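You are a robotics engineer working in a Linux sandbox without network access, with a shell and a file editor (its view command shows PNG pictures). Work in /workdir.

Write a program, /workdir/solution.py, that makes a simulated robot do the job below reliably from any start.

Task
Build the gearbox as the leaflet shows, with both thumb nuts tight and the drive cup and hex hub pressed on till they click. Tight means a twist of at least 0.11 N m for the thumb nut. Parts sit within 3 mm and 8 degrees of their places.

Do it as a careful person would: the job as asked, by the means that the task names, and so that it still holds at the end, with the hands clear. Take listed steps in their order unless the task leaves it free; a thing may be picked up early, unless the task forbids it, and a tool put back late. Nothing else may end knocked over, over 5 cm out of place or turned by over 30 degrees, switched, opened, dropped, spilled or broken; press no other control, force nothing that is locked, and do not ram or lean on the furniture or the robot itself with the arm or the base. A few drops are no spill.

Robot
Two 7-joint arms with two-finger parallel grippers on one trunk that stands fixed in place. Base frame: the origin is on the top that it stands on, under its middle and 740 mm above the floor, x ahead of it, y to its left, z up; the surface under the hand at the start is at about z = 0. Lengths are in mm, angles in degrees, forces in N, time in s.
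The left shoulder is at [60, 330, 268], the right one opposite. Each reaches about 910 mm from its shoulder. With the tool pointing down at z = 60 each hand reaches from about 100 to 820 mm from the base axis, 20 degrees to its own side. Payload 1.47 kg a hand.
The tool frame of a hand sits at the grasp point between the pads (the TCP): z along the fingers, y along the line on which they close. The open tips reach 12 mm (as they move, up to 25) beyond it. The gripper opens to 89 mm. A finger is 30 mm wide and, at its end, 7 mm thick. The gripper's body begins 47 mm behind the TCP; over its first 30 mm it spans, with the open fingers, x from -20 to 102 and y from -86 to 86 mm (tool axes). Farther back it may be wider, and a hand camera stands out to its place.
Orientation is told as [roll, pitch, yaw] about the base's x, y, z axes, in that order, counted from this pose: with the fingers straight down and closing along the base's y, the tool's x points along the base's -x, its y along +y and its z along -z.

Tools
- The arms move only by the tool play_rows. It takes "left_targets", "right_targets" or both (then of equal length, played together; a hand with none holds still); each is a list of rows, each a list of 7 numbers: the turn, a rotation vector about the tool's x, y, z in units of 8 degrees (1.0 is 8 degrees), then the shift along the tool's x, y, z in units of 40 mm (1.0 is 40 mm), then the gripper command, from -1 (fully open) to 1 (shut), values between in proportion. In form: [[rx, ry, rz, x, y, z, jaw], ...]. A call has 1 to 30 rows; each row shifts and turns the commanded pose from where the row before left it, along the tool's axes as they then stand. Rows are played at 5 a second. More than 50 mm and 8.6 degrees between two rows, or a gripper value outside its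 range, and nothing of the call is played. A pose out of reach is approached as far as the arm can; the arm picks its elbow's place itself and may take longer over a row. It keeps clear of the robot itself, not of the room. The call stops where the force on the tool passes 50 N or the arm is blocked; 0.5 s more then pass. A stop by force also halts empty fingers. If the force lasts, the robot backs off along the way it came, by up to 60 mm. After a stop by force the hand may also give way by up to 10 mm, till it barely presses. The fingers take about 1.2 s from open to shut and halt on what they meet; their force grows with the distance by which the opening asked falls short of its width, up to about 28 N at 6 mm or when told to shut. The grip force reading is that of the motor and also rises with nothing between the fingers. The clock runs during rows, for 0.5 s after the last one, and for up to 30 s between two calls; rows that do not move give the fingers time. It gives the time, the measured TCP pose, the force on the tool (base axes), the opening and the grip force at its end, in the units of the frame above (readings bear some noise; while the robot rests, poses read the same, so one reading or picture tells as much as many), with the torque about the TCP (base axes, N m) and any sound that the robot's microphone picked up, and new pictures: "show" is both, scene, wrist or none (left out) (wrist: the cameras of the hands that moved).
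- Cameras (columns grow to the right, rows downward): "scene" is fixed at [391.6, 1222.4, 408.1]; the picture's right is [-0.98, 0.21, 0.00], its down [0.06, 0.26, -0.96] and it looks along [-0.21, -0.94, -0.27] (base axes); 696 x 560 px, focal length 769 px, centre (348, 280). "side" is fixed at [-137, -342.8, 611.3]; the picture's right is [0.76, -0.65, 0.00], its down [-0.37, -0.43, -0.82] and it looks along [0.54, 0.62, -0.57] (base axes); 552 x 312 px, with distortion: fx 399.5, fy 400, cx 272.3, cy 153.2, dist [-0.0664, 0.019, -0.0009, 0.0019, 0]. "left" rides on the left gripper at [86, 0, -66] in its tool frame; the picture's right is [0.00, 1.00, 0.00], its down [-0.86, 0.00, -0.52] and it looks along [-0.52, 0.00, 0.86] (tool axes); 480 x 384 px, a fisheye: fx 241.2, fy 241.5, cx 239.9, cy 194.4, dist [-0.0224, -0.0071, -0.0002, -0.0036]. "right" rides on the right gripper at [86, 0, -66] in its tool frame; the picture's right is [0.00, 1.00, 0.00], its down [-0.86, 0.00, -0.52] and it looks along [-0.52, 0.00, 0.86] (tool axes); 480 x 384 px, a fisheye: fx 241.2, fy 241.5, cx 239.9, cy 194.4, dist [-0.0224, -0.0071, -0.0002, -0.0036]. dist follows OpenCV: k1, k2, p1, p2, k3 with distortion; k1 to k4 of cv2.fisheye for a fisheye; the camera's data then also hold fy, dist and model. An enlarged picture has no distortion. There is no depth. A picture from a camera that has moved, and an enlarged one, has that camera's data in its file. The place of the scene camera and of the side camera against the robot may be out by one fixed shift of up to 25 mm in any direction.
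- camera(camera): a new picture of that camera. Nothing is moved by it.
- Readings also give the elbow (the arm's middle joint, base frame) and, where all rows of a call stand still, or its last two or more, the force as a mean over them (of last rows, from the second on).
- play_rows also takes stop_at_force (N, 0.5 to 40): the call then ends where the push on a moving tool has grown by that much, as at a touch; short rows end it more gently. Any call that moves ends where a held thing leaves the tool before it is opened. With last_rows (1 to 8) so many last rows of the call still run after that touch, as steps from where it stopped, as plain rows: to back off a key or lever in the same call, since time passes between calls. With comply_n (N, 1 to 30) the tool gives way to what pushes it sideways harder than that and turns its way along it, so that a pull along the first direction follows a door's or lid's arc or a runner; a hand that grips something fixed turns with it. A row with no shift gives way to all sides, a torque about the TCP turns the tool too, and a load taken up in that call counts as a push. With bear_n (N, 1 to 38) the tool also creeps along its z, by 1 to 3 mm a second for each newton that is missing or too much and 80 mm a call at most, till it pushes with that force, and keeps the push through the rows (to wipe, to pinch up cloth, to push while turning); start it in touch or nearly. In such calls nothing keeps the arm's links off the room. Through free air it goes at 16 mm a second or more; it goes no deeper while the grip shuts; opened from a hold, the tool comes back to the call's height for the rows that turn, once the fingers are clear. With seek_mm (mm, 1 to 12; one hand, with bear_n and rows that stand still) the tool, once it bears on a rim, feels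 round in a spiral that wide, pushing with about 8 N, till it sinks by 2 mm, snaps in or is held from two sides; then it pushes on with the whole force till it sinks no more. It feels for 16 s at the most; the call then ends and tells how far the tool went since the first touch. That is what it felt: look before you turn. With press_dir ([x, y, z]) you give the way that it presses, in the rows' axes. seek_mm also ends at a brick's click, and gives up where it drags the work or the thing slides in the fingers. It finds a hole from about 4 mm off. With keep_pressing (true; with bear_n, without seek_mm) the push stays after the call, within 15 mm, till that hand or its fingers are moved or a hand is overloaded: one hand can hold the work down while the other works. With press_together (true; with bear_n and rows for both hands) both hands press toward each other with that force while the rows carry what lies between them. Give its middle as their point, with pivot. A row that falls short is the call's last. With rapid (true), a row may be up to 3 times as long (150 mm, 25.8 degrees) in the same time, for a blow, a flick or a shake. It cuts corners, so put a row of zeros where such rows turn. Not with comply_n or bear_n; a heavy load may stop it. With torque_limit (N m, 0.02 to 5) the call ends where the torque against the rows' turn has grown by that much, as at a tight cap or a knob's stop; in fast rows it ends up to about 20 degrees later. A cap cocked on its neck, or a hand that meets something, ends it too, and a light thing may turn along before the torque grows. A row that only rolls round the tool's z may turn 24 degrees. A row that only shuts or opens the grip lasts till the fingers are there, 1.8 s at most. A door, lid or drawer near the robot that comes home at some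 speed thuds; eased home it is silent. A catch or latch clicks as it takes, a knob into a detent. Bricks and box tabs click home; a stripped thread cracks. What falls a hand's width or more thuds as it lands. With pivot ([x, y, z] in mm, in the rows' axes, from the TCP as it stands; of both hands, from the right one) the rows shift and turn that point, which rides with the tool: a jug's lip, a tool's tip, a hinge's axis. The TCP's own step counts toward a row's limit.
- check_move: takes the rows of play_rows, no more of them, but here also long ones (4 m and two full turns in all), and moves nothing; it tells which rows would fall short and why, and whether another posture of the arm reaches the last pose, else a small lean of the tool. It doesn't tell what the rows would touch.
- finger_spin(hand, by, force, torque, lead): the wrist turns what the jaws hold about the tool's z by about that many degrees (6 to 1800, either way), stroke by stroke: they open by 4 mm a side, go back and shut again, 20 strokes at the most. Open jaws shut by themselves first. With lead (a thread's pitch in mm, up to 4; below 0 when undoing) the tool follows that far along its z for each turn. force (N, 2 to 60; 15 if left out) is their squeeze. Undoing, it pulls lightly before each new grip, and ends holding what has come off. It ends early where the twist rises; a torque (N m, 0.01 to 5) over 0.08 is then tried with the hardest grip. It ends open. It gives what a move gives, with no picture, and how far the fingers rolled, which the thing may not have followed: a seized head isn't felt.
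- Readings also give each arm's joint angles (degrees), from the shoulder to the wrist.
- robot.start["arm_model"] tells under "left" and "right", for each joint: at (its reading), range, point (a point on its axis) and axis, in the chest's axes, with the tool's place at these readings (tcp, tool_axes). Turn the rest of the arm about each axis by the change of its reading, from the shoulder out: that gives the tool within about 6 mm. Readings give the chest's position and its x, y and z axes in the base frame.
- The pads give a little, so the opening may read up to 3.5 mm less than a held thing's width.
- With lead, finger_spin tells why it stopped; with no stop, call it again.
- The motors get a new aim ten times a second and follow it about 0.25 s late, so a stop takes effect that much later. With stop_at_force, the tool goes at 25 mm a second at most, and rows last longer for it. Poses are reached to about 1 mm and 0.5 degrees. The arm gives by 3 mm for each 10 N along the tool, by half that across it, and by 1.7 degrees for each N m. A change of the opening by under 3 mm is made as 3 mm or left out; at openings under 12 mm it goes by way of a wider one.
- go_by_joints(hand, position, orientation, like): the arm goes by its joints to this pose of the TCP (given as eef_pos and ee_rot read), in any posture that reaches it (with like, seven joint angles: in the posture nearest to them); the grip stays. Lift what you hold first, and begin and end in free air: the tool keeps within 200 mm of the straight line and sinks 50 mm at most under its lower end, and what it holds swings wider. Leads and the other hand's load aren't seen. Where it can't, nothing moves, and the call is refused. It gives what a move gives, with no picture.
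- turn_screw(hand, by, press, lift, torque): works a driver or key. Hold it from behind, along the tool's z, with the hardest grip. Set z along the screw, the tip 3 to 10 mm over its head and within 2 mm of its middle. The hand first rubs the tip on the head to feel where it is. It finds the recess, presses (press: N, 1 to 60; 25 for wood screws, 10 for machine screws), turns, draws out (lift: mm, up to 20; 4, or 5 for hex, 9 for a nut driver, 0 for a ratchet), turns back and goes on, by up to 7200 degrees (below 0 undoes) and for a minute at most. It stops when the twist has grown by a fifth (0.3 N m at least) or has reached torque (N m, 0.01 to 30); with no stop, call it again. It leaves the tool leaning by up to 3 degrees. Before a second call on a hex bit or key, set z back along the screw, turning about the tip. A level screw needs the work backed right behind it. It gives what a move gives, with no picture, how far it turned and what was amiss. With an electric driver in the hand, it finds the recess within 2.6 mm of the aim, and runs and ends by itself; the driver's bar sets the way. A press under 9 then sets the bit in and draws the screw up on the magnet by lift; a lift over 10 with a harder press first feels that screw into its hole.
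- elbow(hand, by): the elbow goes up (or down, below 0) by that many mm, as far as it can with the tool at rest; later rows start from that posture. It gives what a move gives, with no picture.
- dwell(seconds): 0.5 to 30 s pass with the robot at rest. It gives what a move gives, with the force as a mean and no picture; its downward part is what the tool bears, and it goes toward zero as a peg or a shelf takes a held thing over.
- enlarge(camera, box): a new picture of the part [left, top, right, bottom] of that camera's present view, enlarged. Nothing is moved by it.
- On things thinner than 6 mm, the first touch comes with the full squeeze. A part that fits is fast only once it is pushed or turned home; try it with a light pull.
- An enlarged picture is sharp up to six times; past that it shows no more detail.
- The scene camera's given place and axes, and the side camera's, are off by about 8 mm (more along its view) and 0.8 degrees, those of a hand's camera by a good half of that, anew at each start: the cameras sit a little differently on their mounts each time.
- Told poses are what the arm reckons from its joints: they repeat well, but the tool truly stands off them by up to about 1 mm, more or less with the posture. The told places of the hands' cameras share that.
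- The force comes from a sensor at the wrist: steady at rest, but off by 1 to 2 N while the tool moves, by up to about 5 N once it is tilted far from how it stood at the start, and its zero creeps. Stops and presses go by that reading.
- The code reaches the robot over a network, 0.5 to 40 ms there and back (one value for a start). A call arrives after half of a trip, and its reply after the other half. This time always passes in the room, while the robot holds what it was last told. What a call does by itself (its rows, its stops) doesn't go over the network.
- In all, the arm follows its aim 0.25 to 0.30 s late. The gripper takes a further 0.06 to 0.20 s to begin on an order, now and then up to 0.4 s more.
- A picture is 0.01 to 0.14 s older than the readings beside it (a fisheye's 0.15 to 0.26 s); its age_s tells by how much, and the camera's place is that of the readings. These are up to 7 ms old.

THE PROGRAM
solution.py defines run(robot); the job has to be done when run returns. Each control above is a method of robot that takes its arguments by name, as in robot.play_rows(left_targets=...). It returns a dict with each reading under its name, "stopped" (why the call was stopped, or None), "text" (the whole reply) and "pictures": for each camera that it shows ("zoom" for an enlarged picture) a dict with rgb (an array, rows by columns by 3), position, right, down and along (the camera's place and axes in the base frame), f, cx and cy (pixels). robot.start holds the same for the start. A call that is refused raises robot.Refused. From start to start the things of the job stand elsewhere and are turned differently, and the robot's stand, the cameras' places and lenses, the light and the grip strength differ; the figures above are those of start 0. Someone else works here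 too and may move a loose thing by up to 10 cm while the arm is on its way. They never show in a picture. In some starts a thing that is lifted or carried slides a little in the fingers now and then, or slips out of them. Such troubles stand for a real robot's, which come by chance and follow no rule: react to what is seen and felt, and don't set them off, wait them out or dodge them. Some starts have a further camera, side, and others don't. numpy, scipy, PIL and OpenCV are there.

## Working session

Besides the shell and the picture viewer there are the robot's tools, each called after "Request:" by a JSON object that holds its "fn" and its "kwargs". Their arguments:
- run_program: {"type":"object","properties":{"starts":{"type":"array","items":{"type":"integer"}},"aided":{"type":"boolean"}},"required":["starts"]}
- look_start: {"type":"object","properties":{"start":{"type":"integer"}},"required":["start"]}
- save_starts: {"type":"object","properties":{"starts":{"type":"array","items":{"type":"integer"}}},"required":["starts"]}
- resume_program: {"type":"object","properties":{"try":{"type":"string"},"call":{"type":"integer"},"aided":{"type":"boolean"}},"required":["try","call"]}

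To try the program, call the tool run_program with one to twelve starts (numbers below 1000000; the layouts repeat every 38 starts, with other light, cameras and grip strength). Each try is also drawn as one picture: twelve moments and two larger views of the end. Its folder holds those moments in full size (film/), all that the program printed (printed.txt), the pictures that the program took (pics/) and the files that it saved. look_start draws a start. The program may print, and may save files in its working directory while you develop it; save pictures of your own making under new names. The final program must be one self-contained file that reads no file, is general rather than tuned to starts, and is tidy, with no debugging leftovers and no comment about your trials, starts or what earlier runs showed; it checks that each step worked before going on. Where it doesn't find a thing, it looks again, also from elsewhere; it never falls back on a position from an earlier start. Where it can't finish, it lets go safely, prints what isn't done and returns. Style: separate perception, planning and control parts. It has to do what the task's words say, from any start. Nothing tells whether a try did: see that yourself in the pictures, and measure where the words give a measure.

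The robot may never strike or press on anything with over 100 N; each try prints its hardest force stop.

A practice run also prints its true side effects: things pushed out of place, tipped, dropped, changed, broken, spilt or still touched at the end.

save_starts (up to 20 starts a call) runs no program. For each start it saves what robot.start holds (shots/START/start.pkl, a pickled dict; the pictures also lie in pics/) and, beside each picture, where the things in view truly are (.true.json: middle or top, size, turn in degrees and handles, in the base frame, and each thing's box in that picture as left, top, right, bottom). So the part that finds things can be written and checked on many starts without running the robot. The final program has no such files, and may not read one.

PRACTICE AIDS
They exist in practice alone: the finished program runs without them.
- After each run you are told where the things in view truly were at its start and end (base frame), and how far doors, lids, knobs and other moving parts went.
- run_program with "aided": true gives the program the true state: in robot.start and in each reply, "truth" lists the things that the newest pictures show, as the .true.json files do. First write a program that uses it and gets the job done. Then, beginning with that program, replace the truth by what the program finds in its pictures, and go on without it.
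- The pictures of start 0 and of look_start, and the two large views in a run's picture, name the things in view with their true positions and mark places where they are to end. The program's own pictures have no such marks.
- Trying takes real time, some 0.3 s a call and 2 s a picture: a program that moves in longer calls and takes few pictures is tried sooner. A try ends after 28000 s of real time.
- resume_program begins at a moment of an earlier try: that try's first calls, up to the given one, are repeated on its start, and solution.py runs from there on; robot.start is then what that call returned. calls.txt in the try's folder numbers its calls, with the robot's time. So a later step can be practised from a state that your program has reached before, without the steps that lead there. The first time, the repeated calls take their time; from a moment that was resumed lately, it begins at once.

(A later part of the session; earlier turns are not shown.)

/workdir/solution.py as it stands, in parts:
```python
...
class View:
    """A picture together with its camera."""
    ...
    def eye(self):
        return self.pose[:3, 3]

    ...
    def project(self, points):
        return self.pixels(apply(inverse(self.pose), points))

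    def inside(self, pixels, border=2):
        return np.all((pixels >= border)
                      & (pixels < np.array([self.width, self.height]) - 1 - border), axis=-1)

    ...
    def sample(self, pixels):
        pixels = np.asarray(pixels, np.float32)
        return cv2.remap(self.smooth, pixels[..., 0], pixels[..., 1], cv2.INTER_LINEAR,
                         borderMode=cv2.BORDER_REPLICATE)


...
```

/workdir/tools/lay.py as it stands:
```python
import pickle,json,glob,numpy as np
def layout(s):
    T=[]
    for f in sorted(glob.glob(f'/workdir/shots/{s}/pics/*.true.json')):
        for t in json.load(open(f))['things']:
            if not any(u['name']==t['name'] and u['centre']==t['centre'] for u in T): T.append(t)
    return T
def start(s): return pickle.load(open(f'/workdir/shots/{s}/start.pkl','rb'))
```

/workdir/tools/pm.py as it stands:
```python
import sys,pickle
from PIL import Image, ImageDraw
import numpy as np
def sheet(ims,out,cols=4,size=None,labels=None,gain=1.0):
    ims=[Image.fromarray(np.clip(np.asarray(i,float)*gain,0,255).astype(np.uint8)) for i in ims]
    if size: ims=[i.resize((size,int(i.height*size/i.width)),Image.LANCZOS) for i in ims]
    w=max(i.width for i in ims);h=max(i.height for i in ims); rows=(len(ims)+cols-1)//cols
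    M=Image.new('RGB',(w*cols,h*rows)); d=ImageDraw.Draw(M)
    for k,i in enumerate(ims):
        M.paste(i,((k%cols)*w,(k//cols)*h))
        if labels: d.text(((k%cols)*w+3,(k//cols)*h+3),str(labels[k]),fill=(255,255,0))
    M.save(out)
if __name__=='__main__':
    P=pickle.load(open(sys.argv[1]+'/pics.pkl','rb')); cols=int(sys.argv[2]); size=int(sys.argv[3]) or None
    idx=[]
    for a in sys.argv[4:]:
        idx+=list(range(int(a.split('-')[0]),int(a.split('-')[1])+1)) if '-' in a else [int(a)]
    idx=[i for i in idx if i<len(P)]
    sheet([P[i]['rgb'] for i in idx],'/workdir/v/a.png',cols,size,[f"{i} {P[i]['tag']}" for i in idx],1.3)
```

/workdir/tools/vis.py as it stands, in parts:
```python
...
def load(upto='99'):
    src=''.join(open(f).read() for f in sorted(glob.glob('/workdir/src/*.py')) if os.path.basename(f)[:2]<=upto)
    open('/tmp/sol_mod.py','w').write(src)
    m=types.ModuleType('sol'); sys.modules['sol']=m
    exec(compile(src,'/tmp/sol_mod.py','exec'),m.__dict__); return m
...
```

View /workdir/v/a.png

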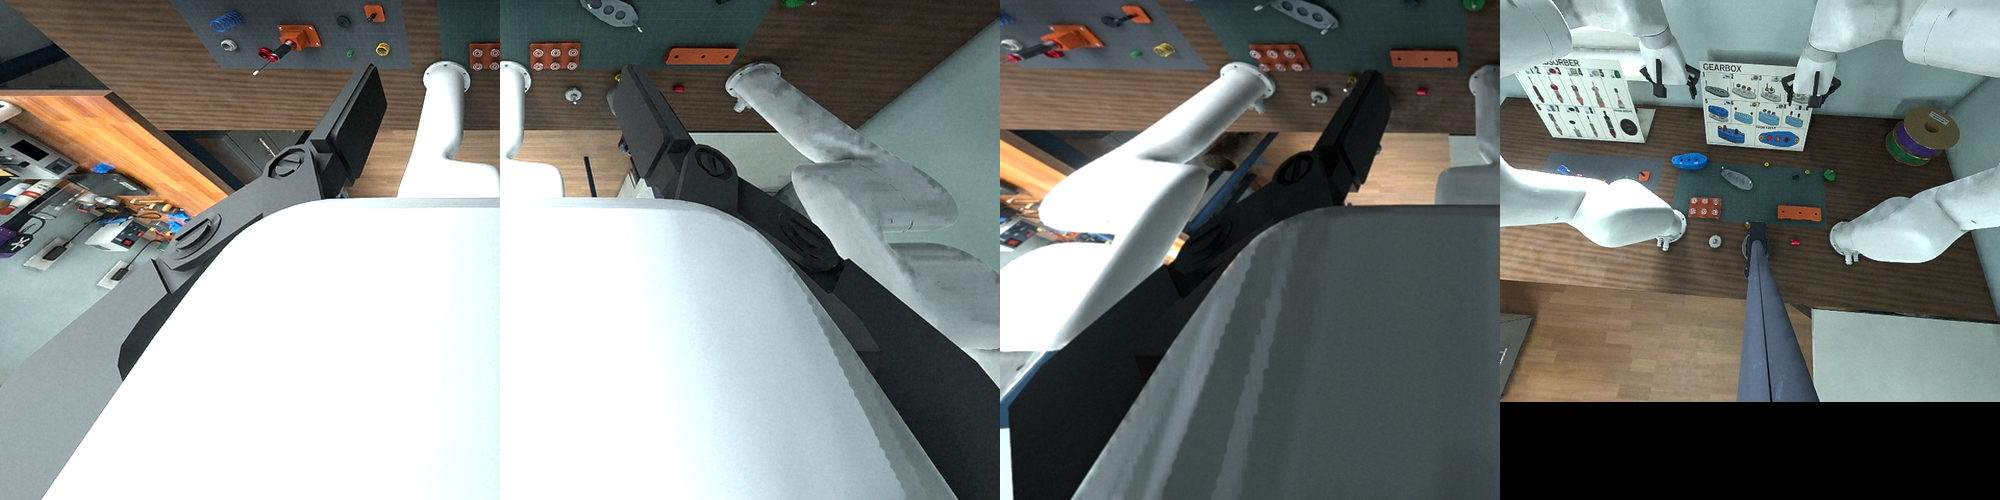

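```bash
cd /workdir && python - <<'E'
import pickle,numpy as np,sys,cv2
sys.path.insert(0,'tools')
from lay import *
from pm import sheet
from solution import View
out=[];lab=[]
for s in range(38):
    for c in ('scene','side'):
        p=start(s)['pictures'].get(c)
        if p is None: continue
        v=View(p); u=v.project(np.array([[0,0,0.],[0,0,400]])); d=np.linalg.norm(v.eye-[0,0,200])
        if v.inside(u,30).all() and np.hypot(*v.eye[:2])>400: out.append((d,s,c))
out.sort(); print(out[:8])
ims=[]
for d,s,c in out[:3]:
    p=start(s)['pictures'][c]; v=View(p); im=np.array(p['rgb']).copy()
    for z,r in ((0,60),(100,30),(300,30),(500,30)):
        a=np.linspace(0,6.28,30); u=v.project(np.c_[r*np.cos(a),r*np.sin(a),0*a+z])
        for x in u: cv2.circle(im,tuple(int(k) for k in x),0,(255,255,0),-1)
    ims.append(im)
sheet(ims,'v/a.png',3,660,None,1.2)
E
```

```text
[(np.float64(795.0189243030634), 12, 'scene'), (np.float64(805.7163396630356), 32, 'side'), (np.float64(807.6250491409984), 26, 'scene'), (np.float64(832.9812602934114), 14, 'scene'), (np.float64(843.0590370786615), 15, 'side'), (np.float64(909.8860203344153), 28, 'scene'), (np.float64(951.9490585110108), 23, 'scene'), (np.float64(1014.2666710485956), 2, 'scene')]
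```

View /workdir/v/a.png

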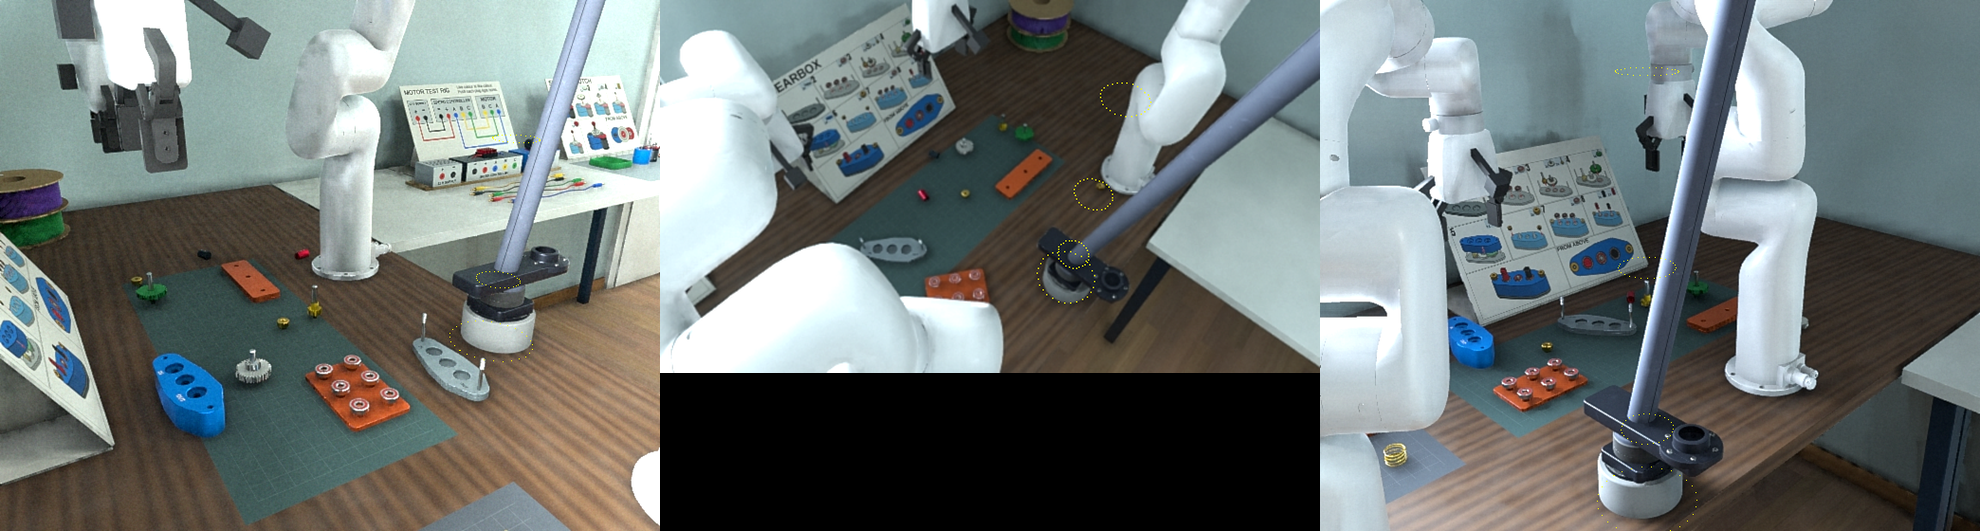

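```bash
cd /workdir
python - <<'E'
import pickle,numpy as np,sys,cv2,glob
sys.path.insert(0,'tools')
from lay import *
from solution import View
np.set_printoptions(precision=2,suppress=True,linewidth=200)
R={}
for s in (0,1,2,3,5,12,16,22,25,31,36,37):
    P=pickle.load(open(f'runs/011_start{s}/pics.pkl','rb'))
    for p in (P[0],P[5]):
        v=View(p); rgb=cv2.GaussianBlur(v.rgb,(0,0),.7)
        g=np.array([[x,y,0] for x in range(180,420,10) for y in range(-200,200,10)])+[0,v.eye[1],0]
        u=v.project(g); tv=np.median(v.sample(u[None])[0].mean(1))
        hsv=cv2.cvtColor(rgb/tv/8,cv2.COLOR_RGB2HSV); hsv[...,2]*=8
        c=hsv[u[:,1].astype(int),u[:,0].astype(int)]
        for nm,m in (('wood',c[:,0]<60),('mat',(c[:,0]>120)&(c[:,0]<195))):
            if m.sum()>100: R.setdefault(nm,[]).append(np.r_[np.median(c[m],0),tv])
        bg=cv2.medianBlur(np.clip(rgb,0,255).astype(np.uint8),31).astype(np.float32)
        for t in p['truth']:
            X=np.array(t['centre'],float)
            if X[0]<170 or abs(X[1]-v.eye[1])>330 or t['name']=='leaflet': continue
            if 'gear' in t['name'].split(): X[2]=18
            if 'base' in t['name']: X[2]=10
            u=v.project(X).round().astype(int); w=np.s_[u[1]-7:u[1]+8,u[0]-7:u[0]+8]
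            d=np.linalg.norm(rgb[w]-bg[w],axis=2)
            if 'base' in t['name'] or 'cover' in t['name']: d=rgb[w].sum(2)
            k=np.argsort(-d.ravel())[:15]; m=rgb[w].reshape(-1,3)[k].mean(0); h=cv2.cvtColor((m/tv/8)[None,None].astype(np.float32),cv2.COLOR_RGB2HSV)[0,0]; h[2]*=8
            R.setdefault(t['name'],[]).append(np.r_[h,tv])
for k,v in R.items():
    v=np.array(v); print(k,len(v),'min',v.min(0),'med',np.median(v,0),'max',v.max(0))
print(np.array(R['hex hub']))
E
```

```text
wood 24 min [17.62  0.26  0.94 46.2 ] med [29.42  0.32  1.16 62.46] max [34.85  0.63  1.99 85.11]
mat 20 min [170.8    0.2    0.93  46.2 ] med [177.26   0.3    1.11  62.46] max [191.55   0.34   1.41  85.11]
gearbox base 12 min [183.69   0.17   1.65  48.47] med [189.92   0.2    2.09  62.46] max [196.74   0.23   3.26  85.11]
skate bearing 72 min [ 5.54  0.08  1.47 51.88] med [10.18  0.28  2.36 63.39] max [29.34  0.74  3.98 85.11]
input gear 9 min [52.74  0.09  1.19 51.88] med [57.43  0.55  1.8  61.8 ] max [148.67   0.75   2.9   79.31]
cluster gear 10 min [140.01   0.06   2.18  55.58] med [166.1    0.08   2.82  62.46] max [174.06   0.1    3.37  85.11]
output gear 11 min [136.84   0.17   1.46  46.2 ] med [146.41   0.24   2.04  61.62] max [153.48   0.72   2.65  85.11]
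gearbox cover 12 min [201.8    0.78   2.57  48.47] med [204.12   0.97   3.08  64.75] max [206.83   0.99   3.42  85.11]
thumb nut 24 min [45.39  0.44  1.54 46.2 ] med [50.29  0.52  2.21 60.09] max [55.17  0.57  4.07 85.11]
drive cup 11 min [346.54   0.79   1.75  51.88] med [348.12   0.83   2.47  63.11] max [348.73   0.87   3.58  85.11]
hex hub 18 min [178.95   0.19   0.28  46.2 ] med [192.48   0.4    0.43  62.46] max [200.4    0.59   0.64  85.11]
bearing rack 1 min [ 7.31  0.35  2.02 61.8 ] med [ 7.31  0.35  2.02 61.8 ] max [ 7.31  0.35  2.02 61.8 ]
rod end 2 min [16.21  0.71  2.4  63.39] med [16.45  0.72  2.48 65.55] max [16.7   0.72  2.57 67.72]
filament spool 3 min [  nan   nan   nan 47.61] med [  nan   nan   nan 58.56] max [  nan   nan   nan 63.57]
[[192.05   0.19   0.6   66.38]
 [193.86   0.47   0.46  61.8 ]
 [190.64   0.5    0.41  61.62]
 [192.44   0.33   0.4   57.23]
 [194.16   0.45   0.64  46.2 ]
 [178.95   0.2    0.41  63.11]
 [194.43   0.41   0.48  55.58]
 [189.78   0.28   0.42  77.78]
 [197.05   0.37   0.36  58.56]
 [200.4    0.4    0.48  85.11]
 [189.2    0.23   0.43  63.57]
 [182.48   0.42   0.28  67.72]
 [192.52   0.53   0.47  57.11]
 [189.38   0.41   0.5   79.31]
 [197.4    0.45   0.48  58.29]
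 [193.03   0.59   0.43  51.88]
 [188.2    0.24   0.39  84.19]
 [193.54   0.27   0.42  65.46]]<stdin>:26: RuntimeWarning: Mean of empty slice.
numpy/_core/_methods.py:136: RuntimeWarning: invalid value encountered in divide
  ret = um.true_divide(
```

```bash
cd /workdir; ls; ls src tools; cat src/00_head.py src/10_solids.py
```

```text
pics
runs
shots
solution.py
src
start0
tools
v
src:
00_head.py
10_solids.py
15_kit.py
20_view.py
40_kin.py

tools:
b.sh
d1.pkl
dimfit.py
exp_main.py
lay.py
lib0.py
lib1.py
mont.py
pm.py
vis.py
"""Assembles the gearbox of the leaflet with a two-armed robot.

The file has five parts: geometry, the kit's shapes, perception, planning and control, and
ends with the job itself. Lengths are in mm, angles in degrees, forces in N.
"""
import itertools
import re
from dataclasses import dataclass, field, replace
from functools import cached_property

import cv2
import numpy as np
from scipy import ndimage
from scipy.optimize import least_squares
from scipy.spatial.transform import Rotation

HANDS = ("left", "right")
UP = np.array([0.0, 0.0, 1.0])


class Failed(Exception):
    """A step did not work; the message tells what was seen or felt."""


# ======================================================================================
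# Geometry: poses are 4 x 4 matrices
# ======================================================================================

def pose(position=(0, 0, 0), rotation=None):
    matrix = np.eye(4)
    matrix[:3, 3] = position
    if rotation is not None:
        matrix[:3, :3] = rotation
    return matrix


def shift(x=0.0, y=0.0, z=0.0):
    return pose((x, y, z))


def turn(axes, angles):
    return pose(rotation=Rotation.from_euler(axes, angles, degrees=True).as_matrix())


def nudge(six):
    """The pose given by a shift and a rotation vector."""
    return pose(six[:3], Rotation.from_rotvec(six[3:], degrees=True).as_matrix())


def six_of(matrix):
    return np.r_[matrix[:3, 3], Rotation.from_matrix(matrix[:3, :3]).as_rotvec(degrees=True)]


def inverse(matrix):
    rotation = matrix[:3, :3].T
    return pose(-rotation @ matrix[:3, 3], rotation)


def apply(matrix, points):
    return np.asarray(points, float) @ matrix[:3, :3].T + matrix[:3, 3]


def unit(vectors):
    vectors = np.asarray(vectors, float)
    return vectors / np.maximum(np.linalg.norm(vectors, axis=-1, keepdims=True), 1e-12)


def distance(a, b):
    return float(np.linalg.norm(np.subtract(a, b)))


def wrap(angle, period=360.0):
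    return (angle + period / 2) % period - period / 2


def heading(vector):
    return float(np.degrees(np.arctan2(vector[1], vector[0])))


def angle_between(a, b):
    return float(np.degrees(np.arccos(np.clip(unit(a) @ unit(b), -1, 1))))


def turn_onto(a, b):
    """The smallest rotation matrix that takes direction a to direction b."""
    axis = np.cross(a, b)
    if np.linalg.norm(axis) < 1e-9:
        axis = np.cross(a, (0.6, 0.8, 0.0))
    return Rotation.from_rotvec(unit(axis) * angle_between(a, b), degrees=True).as_matrix()


TOOL_DOWN = pose(rotation=np.diag([-1.0, 1.0, -1.0]))


def tool_pose(position, orientation):
    """The tool's pose from a position and the roll, pitch and yaw that the robot tells."""
    return pose(position) @ turn("xyz", orientation) @ TOOL_DOWN


def orientation_of(tool):
    return Rotation.from_matrix((tool @ TOOL_DOWN)[:3, :3]).as_euler("xyz", degrees=True)


# ======================================================================================
# The kit's shapes
# ======================================================================================

class Column:
    """An upright solid, round or with any outline, with bevels at its foot and its top.

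    As a hole, its bevels flare outward.
    """

    def __init__(self, section, foot, top, bevels=(0.0, 0.0), at=(0.0, 0.0), drawn=True):
        self.foot, self.top, self.bevels, self.drawn = foot, top, bevels, drawn
        self.at = np.array(at, float)
        self.radius = float(section) if np.isscalar(section) else None
        if self.radius is None:
            self.corners = np.array(section, float)
            self.reach = np.abs(self.corners).max(axis=0) + 2

    @cached_property
    def table(self, cell=0.125):
        grid = np.zeros((2 * self.reach[::-1] / cell).astype(int) + 1, np.uint8)
        corners = np.round((self.corners + self.reach) / cell * 16).astype(np.int32)
        cv2.fillPoly(grid, [corners], 1, shift=4)
        inside = cv2.distanceTransform(grid, cv2.DIST_L2, 5)
        outside = cv2.distanceTransform(1 - grid, cv2.DIST_L2, 5)
        return (inside - outside - grid) * cell, cell

    def inset(self, xy):
        """How far these points lie inside the section."""
        xy = xy - self.at
        if self.radius is not None:
            return self.radius - np.hypot(xy[..., 0], xy[..., 1])
        table, cell = self.table
        index = np.round((np.clip(xy, -self.reach, self.reach - cell) + self.reach) / cell)
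        return table[index[..., 1].astype(int), index[..., 0].astype(int)]

    def depth(self, points, hole=False):
        """How far these points lie inside the column."""
        inset = self.inset(points[..., :2])
        above, below = points[..., 2] - self.foot, self.top - points[..., 2]
        ends = []
        for bevel, within in zip(self.bevels, (above, below)):
            if hole and bevel:
                inset = np.maximum(inset, (inset + bevel - within) * 0.7)
                within = within + 1.0
            elif bevel:
                within = np.minimum(within, (inset + within - bevel) * 0.7)
            ends.append(within)
        return np.minimum(inset, np.minimum(*ends))

    def rim(self, height, inward=0.0, spacing=0.8):
        """Points round the section at this height, with their tangents."""
        if self.radius is not None:
            count = max(24, int(2 * np.pi * self.radius / spacing))
            angles = np.arange(count) * 2 * np.pi / count
            outward = np.c_[np.cos(angles), np.sin(angles)]
            xy = outward * self.radius
        else:
            sides = np.roll(self.corners, -1, axis=0) - self.corners
            counts = np.maximum(1, np.linalg.norm(sides, axis=1) / (1.5 * spacing)).astype(int)
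            side = np.repeat(np.arange(len(sides)), counts)
            share = np.concatenate([(np.arange(n) + 0.5) / n for n in counts])
            xy = self.corners[side] + sides[side] * share[:, None]
            outward = unit(sides[side, ::-1] * (1, -1))
        xy = xy + self.at - inward * outward
        return np.c_[xy, np.full(len(xy), height), -outward[:, 1], outward[:, 0], 0 * xy[:, 0]]

    def edges(self, hole=False):
        rims = []
        for end, bevel, way in zip((self.foot, self.top), self.bevels, (1, -1)):
            rims.append(self.rim(end, -bevel if hole else bevel))
            if bevel >= 0.7:
                rims.append(self.rim(end + way * bevel))
        return np.vstack(rims)

    def contours(self, eye):
        """Points on the two lines along which a round wall turns away from the eye."""
        toward = eye[:2] - self.at
        if self.radius is None or np.hypot(*toward) < 1.05 * self.radius:
            return np.empty((0, 6))
        spread = np.arccos(self.radius / np.hypot(*toward))
        steep = np.hypot(*toward) / distance(eye, np.r_[self.at, self.top])
        heights = np.arange(self.foot + self.bevels[0] + 0.4, self.top - self.bevels[1],
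                            0.7 / max(steep, 0.3))
        angles = np.arctan2(toward[1], toward[0]) + np.array([-spread, spread])
        return np.array([[*(self.at + self.radius * np.array([np.cos(a), np.sin(a)])), z, 0, 0, 1]
                         for a in angles for z in heights]).reshape(-1, 6)


class Shape:
    """A part as columns less holes, in its own frame, with z up as it is built in."""

    def __init__(self, name, solids, holes=(), marks=()):
        self.name, self.solids, self.holes = name, solids, holes
        self.edges = np.vstack([solid.edges() for solid in solids if solid.drawn]
                               + [hole.edges(hole=True) for hole in holes if hole.drawn]
                               + list(marks))
        self.hull = np.vstack([solid.rim(z, spacing=3.0)[:, :3] for solid in solids
                               for z in (solid.foot, solid.top)])
        low, high = self.hull.min(axis=0), self.hull.max(axis=0)
        self.middle, self.height = (low + high) / 2, high[2]
        self.size = float(np.linalg.norm(self.hull - self.middle, axis=1).max())

    def depth(self, points):
        """How far these points lie inside the part; negative outside."""
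        depth = np.max([solid.depth(points) for solid in self.solids], axis=0)
        for hole in self.holes:
            depth = np.minimum(depth, -hole.depth(points, hole=True))
        return depth

    def hides(self, points, eye, margin=-0.08):
        """Which of these points the part hides from the eye."""
        way = unit(eye - points)
        closest = np.sum((self.middle - points) * way, axis=1)
        passes = np.linalg.norm(points + way * np.maximum(closest, 0)[:, None] - self.middle,
                                axis=1) < self.size + 1
        hidden = np.zeros(len(points), bool)
        steps = np.r_[0.35, 0.7, 1.2, 2, 3, np.arange(4.5, min(2 * self.size, 75), 2.0)]
        first = np.maximum(closest[passes] - self.size, 0)
        samples = points[passes, None] + way[passes, None] * (first[:, None] + steps)[..., None]
        hidden[passes] = (self.depth(samples) > -margin).any(axis=1)
        return hidden

    def seen_edges(self, eye):
        """The edge points, with tangents, that show from the eye."""
        edges = np.vstack([self.edges]
                          + [solid.contours(eye) for solid in self.solids if solid.drawn])
        return edges[~self.hides(edges[:, :3], eye)]


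def ring(radius, height):
    return Column(radius, height, height).rim(height)


def hull_of(circles):
    """The outline drawn tight round circles (x, radius) on the x axis."""
    angles = np.radians(np.arange(0, 360, 7.5))
    points = np.vstack([np.c_[x + r * np.cos(angles), r * np.sin(angles)] for x, r in circles])
    return cv2.convexHull(points.astype(np.float32))[:, 0]


def polygon(sides, radius):
    angles = np.arange(sides) * 2 * np.pi / sides
    return radius * np.c_[np.cos(angles), np.sin(angles)]


def box(x, y):
    return np.array([(-x, -y), (x, -y), (x, y), (-x, y)], float)


def toothed(teeth, module=1.25):
    """A gear's outline, with one tooth on the x axis."""
    pitch = teeth * module / 2
    flank = [(pitch - 1.25 * module, 0.9), (pitch, 0.72), (pitch + 0.95 * module, 0.3)]
    tooth = [(r, -w) for r, w in flank] + [(r, w) for r, w in flank[::-1]]
    polar = np.array([(r, 2 * np.pi * k / teeth + w * module / r)
                      for k in range(teeth) for r, w in tooth])
    return polar[:, :1] * np.c_[np.cos(polar[:, 1]), np.sin(polar[:, 1])]
```

```bash
cd /workdir; cat src/15_kit.py src/20_view.py src/40_kin.py
```

```text
AXES = (-31.25, 0.0, 31.25)
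STUDS = (-60.0, 66.1)
OUTLINE = hull_of([(-50.95, 18.1), (0.1, 28.15), (31.3, 29.15), (58.4, 17.0)])


def gear(name, length, *wheels):
    return Shape(name, [Column(4, 0, length, (1, 1)), Column(6, 6.5, 27.1)]
                 + [Column(toothed(teeth), foot, top) for teeth, foot, top in wheels])


BASE = Shape("base", [Column(OUTLINE, 0, 10, (0, 0.5))]
             + [Column(2.45, 10, 53.9, (0, 0.95), (x, 0)) for x in STUDS],
             [Column(11.16, 5, 10, (0, 0.8), (x, 0)) for x in AXES])
COVER = Shape("cover", [Column(OUTLINE, 0, 33, (0, 0.5))],
              [Column(11.2, 28, 33, (0, 0.8), (x, 0)) for x in AXES]
              + [Column(5.1, 25.2, 28, at=(x, 0)) for x in AXES]
              + [Column(2.8, 25.2, 33, (0, 0.85), (x, 0)) for x in STUDS]
              + [Column(hull_of([(-50.95, 15.1), (0.1, 25.15), (31.3, 26.15), (58.4, 14.0)]),
                        -0.01, 25.21)])
INPUT = gear("input gear", 55, (16, 8.4, 16.4))
CLUSTER = gear("cluster gear", 42, (34, 8.4, 16.4), (14, 16.4, 25.4))
OUTPUT = gear("output gear", 55, (36, 17.4, 25.4))
BEARING = Shape("bearing", [Column(11, 0, 7, (0.5, 0.5))], [Column(4, 0, 7, (0.7, 0.7))],
                [ring(r, z) for r in (6.25, 9.35) for z in (0, 7)])
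NUT = Shape("thumb nut", [Column(5.3, 0, 4), Column(8.8, 4, 13, (0.4, 0.4))],
            [Column(2.6, 0, 13, (0.9, 0.9))])
CUP = Shape("drive cup", [Column(7.9, 0, 26, (0.3, 0.3))], [Column(4.14, 0, 12, (0.9, 0))],
            [ring(7.9, z) for z in (16.4, 19.7)])
HUB = Shape("hex hub", [Column(7.9, 0, 16, (0.3, 0)), Column(polygon(6, 9.75), 16, 24, (0.5, 0.5))],
            [Column(4.14, 0, 12, (0.9, 0))])
FINGER = Shape("finger", [Column(box(16, 3.5), 0, 42, at=(0, 3.5)),
                          Column(box(8, 3.5), 8.5, 50, at=(0, 10))])


def tip_reach(width):
    """How far the fingertips stand beyond the TCP at this opening."""
    return float(np.sqrt(55.0 ** 2 - (width / 2 - 8.9) ** 2) - 30.04)


def fingers(tool, width):
    """Both fingers, each as a shape with its pose."""
    return [(FINGER, tool @ turn("z", side) @ shift(0, -width / 2, tip_reach(width)) @ turn("x", 180))
            for side in (0, 180)]


# ======================================================================================
# Perception: pictures, and fitting a shape to their edges
# ======================================================================================

class View:
    """A picture together with its camera."""

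    def __init__(self, picture, correction=np.eye(4)):
        axes = np.column_stack([picture[key] for key in ("right", "down", "along")])
        self.told = pose(picture["position"], Rotation.from_matrix(axes).as_matrix())
        self.pose = self.told @ correction
        self.rgb = np.asarray(picture["rgb"], np.float32)
        self.smooth = cv2.GaussianBlur(self.rgb, (0, 0), 0.8)
        self.height, self.width = self.rgb.shape[:2]
        self.focal = np.array([picture["f"], picture.get("fy", picture["f"])], float)
        self.centre = np.array([picture["cx"], picture["cy"]], float) - 0.5
        self.model, self.dist = picture.get("model"), picture.get("dist")
        grain = np.linalg.norm(self.smooth[::4, 2::4] - self.smooth[::4, :-2:4], axis=2)
        self.grain = max(0.4, float(np.median(grain)) / 2)

    @property
    def eye(self):
        return self.pose[:3, 3]

    def pixels(self, local):
        """Where points given in the camera's frame show."""
        if self.model == "fisheye":
            off = np.maximum(np.hypot(local[..., 0], local[..., 1]), 1e-9)
            angle = np.minimum(np.arctan2(off, local[..., 2]), 1.45)
            bent = angle * (1 + sum(k * angle ** (2 * i + 2) for i, k in enumerate(self.dist)))
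            flat = local[..., :2] * (bent / off)[..., None]
        else:
            flat = local[..., :2] / np.maximum(local[..., 2:], 1e-3)
        return flat * self.focal + self.centre

    def project(self, points):
        return self.pixels(apply(inverse(self.pose), points))

    def inside(self, pixels, border=2):
        return np.all((pixels >= border)
                      & (pixels < np.array([self.width, self.height]) - 1 - border), axis=-1)

    def scale_at(self, point):
        """Pixels for each mm at this point."""
        return self.focal[0] / distance(point, self.eye)

    def sample(self, pixels):
        pixels = np.asarray(pixels, np.float32)
        return cv2.remap(self.smooth, pixels[..., 0], pixels[..., 1], cv2.INTER_LINEAR,
                         borderMode=cv2.BORDER_REPLICATE)


def drawn_edges(view, shape, local, blockers=()):
    """The edge points of a shape at this pose in the camera's frame that show in the view.

    Gives the points, their pixels and the edges' normals in the picture.
    """
    edges = shape.seen_edges(inverse(local)[:3, 3])
    points = apply(local, edges[:, :3])
    pixels = view.pixels(points)
    along = view.pixels(points + 0.1 * edges[:, 3:] @ local[:3, :3].T) - pixels
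    keep = view.inside(pixels, 4)
    for other, where in blockers:
        to_other = inverse(where) @ view.pose
        keep[keep] = ~other.hides(apply(to_other, points[keep]), to_other[:3, 3], margin=0.4)
    return edges[keep, :3], pixels[keep], unit(along[keep, ::-1] * (1, -1))


def nearest_edges(view, pixels, normals, reach):
    """For each pixel, the offset along its normal to a picture edge, and that edge's worth."""
    steps = np.arange(-np.ceil(2 * reach) - 2, np.ceil(2 * reach) + 2.5, 1.0)
    line = pixels[:, None] + normals[:, None] * steps[:, None]
    side = 1.5 * normals[:, None, ::-1] * (1, -1)
    before, after = view.sample(line - side), view.sample(line + side)
    colours = (before + view.sample(line) + after) / 3
    slope = np.linalg.norm(colours[:, 2:] - colours[:, :-2], axis=2) / 2
    askew = np.linalg.norm(after - before, axis=2)[:, 2:-2] / 3
    left, middle, right = slope[:, :-2], slope[:, 1:-1], slope[:, 2:]
    peak = (middle >= left) & (middle > right) & (askew < 0.7 * middle)
    worth = peak * middle ** 2 / (middle ** 2 + (2.5 * view.grain) ** 2)
    rank = worth * middle ** 0.35 * np.exp(-0.5 * (steps[2:-2] / reach) ** 2)
    best = np.arange(len(pixels)), rank.argmax(axis=1)
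    bend = np.minimum(left[best] - 2 * middle[best] + right[best], -1e-6)
    offset = steps[2:-2][best[1]] + np.clip(0.5 * (left[best] - right[best]) / bend, -0.5, 0.5)
    return offset, worth[best]


@dataclass
class Fit:
    """A fitted pose, the share of its edges that the pictures bear out, and their number."""
    pose: np.ndarray
    score: float
    count: int


def fit_shape(shape, views, guess, spread, reaches=(1.0, 0.5, 0.25, 0.15), frame=None,
              blockers=()):
    """Moves a guessed pose till the shape's edges lie on those of the pictures.

    spread tells how far the guess may be off, in three shifts and three turns of frame
    (if left out: the base frame's axes, at the shape's middle).
    """
    frame = pose(apply(guess, shape.middle)) if frame is None else frame
    rest, spread = inverse(frame) @ guess, np.asarray(spread, float)
    cameras = [inverse(view.pose) @ frame for view in views]
    change, score, count = np.zeros(6), 0.0, 0
    for reach in reaches:
        matches = []
        for view, camera in zip(views, cameras):
            points, pixels, normals = drawn_edges(view, shape, camera @ nudge(change) @ rest,
                                                  blockers)
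            if len(points) >= 12:
                width = max(1.2, reach * view.scale_at(frame[:3, 3]))
                offset, worth = nearest_edges(view, pixels, normals, width)
                aims = np.sum(pixels * normals, axis=1) + offset
                matches.append((view, camera, apply(rest, points), normals, aims, worth, width))
        if not matches:
            return Fit(guess, 0.0, 0)

        def misses(six):
            moved = nudge(six)
            return np.concatenate([
                np.sum(view.pixels(apply(camera @ moved, points)) * normals, axis=1) - aims
                for view, camera, points, normals, aims, _, _ in matches])

        worth = np.concatenate([match[5] for match in matches])
        width = np.concatenate([np.full(len(match[5]), match[6]) for match in matches])
        miss = misses(change)
        slopes = np.column_stack([(misses(change + 0.01 * e) - miss) / 0.01 for e in np.eye(6)])
        start = change
        for _ in range(5):
            now = miss + slopes @ (change - start)
            weight = worth / (1 + (now / (0.6 * width)) ** 2) ** 2 / (2.5 * width) ** 2
            normal = slopes.T @ (slopes * weight[:, None]) + np.diag(spread ** -2)
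            change = change - np.linalg.solve(
                normal, slopes.T @ (weight * now) + change / spread ** 2)
        score = float(np.mean(worth * np.exp(-0.5 * (misses(change) / (0.8 * width)) ** 2)))
        count = len(worth)
    return Fit(frame @ nudge(change) @ rest, score, count)


class Kinematics:
    """Forward and inverse kinematics of one arm, for many postures at once."""

    def __init__(self, model, chest):
        self.zero = np.array(model["at"], float)
        self.low, self.high = np.array(model["range"], float).T
        self.points = np.array(model["point"], float) + chest
        self.axes = unit(model["axis"])
        tool_axes = Rotation.from_matrix(np.array(model["tool_axes"]).T).as_matrix()
        self.tool = pose(np.array(model["tcp"]) + chest, tool_axes)
        self.shoulder = self.points[0]
        self.sense = np.sign(self.axes[0, 2])
        self.skew = np.array([np.cross(np.eye(3), axis) for axis in self.axes])

    def forward(self, joints):
        """Gives the tool's poses, and each joint's point and axis."""
        change = np.radians(np.atleast_2d(joints) - self.zero)
        count = len(change)
        rotation, offset = np.tile(np.eye(3), (count, 1, 1)), np.zeros((count, 3))
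        points, axes = np.empty((count, 7, 3)), np.empty((count, 7, 3))
        for i, skew in enumerate(self.skew):
            points[:, i] = rotation @ self.points[i] + offset
            axes[:, i] = rotation @ self.axes[i]
            angle = change[:, i, None, None]
            rotation = rotation @ (np.eye(3) + np.sin(angle) * skew
                                   + (1 - np.cos(angle)) * (skew @ skew))
            offset = points[:, i] - rotation @ self.points[i]
        motion = np.tile(np.eye(4), (count, 1, 1))
        motion[:, :3, :3], motion[:, :3, 3] = rotation, offset
        return motion @ self.tool, points, axes

    def solve(self, tools, seeds, rounds=25):
        """Joint angles near the seeds for these tool poses; the third joint stays as seeded."""
        joints = np.array(seeds, float)
        free = [0, 1, 3, 4, 5, 6]
        lever = 200.0
        miss = np.full(len(joints), np.inf)
        busy = np.arange(len(joints))
        for _ in range(rounds):
            now, points, axes = self.forward(joints[busy])
            twist = Rotation.from_matrix(
                tools[busy, :3, :3] @ now[:, :3, :3].transpose(0, 2, 1)).as_rotvec()
            error = np.c_[tools[busy, :3, 3] - now[:, :3, 3], lever * twist]
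            miss[busy] = np.linalg.norm(error, axis=1)
            jacobian = np.concatenate(
                [np.cross(axes, now[:, None, :3, 3] - points), lever * axes], axis=2)[:, free]
            normal = jacobian @ jacobian.transpose(0, 2, 1) + 25.0 * np.eye(6)
            step = np.degrees(np.linalg.solve(normal, jacobian @ error[..., None])[..., 0])
            step /= np.maximum(1, np.abs(step).max(axis=1, keepdims=True) / 35)
            joints[busy[:, None], free] += step
            busy = busy[miss[busy] > 0.2]
            if not len(busy):
                break
        joints[:, [0, 4, 6]] = wrap(joints[:, [0, 4, 6]])
        return joints, miss < 1.0

    def seeds(self, tools, swivel=0.0):
        """Elbow-up postures from which to solve for these tool poses."""
        wrist = tools[:, :3, 3] - 247 * tools[:, :3, 2] - self.shoulder
        bearing = np.degrees(np.arctan2(wrist[:, 1], wrist[:, 0]))
        yaw = np.degrees(np.arctan2(-tools[:, 0, 1], tools[:, 1, 1]))
        joints = np.tile([0.0, 10.0, swivel, 115.0, 0.0, 55.0, 0.0], (len(tools), 1))
        joints[:, 0] = self.sense * bearing - swivel
        joints[:, 6] = wrap(self.sense * (bearing - yaw) - 180)
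        return joints

    def slack(self, joints):
        """How far the joint that is nearest to its end stands from it."""
        return np.minimum(joints - self.low, self.high - joints).min(axis=-1)
```

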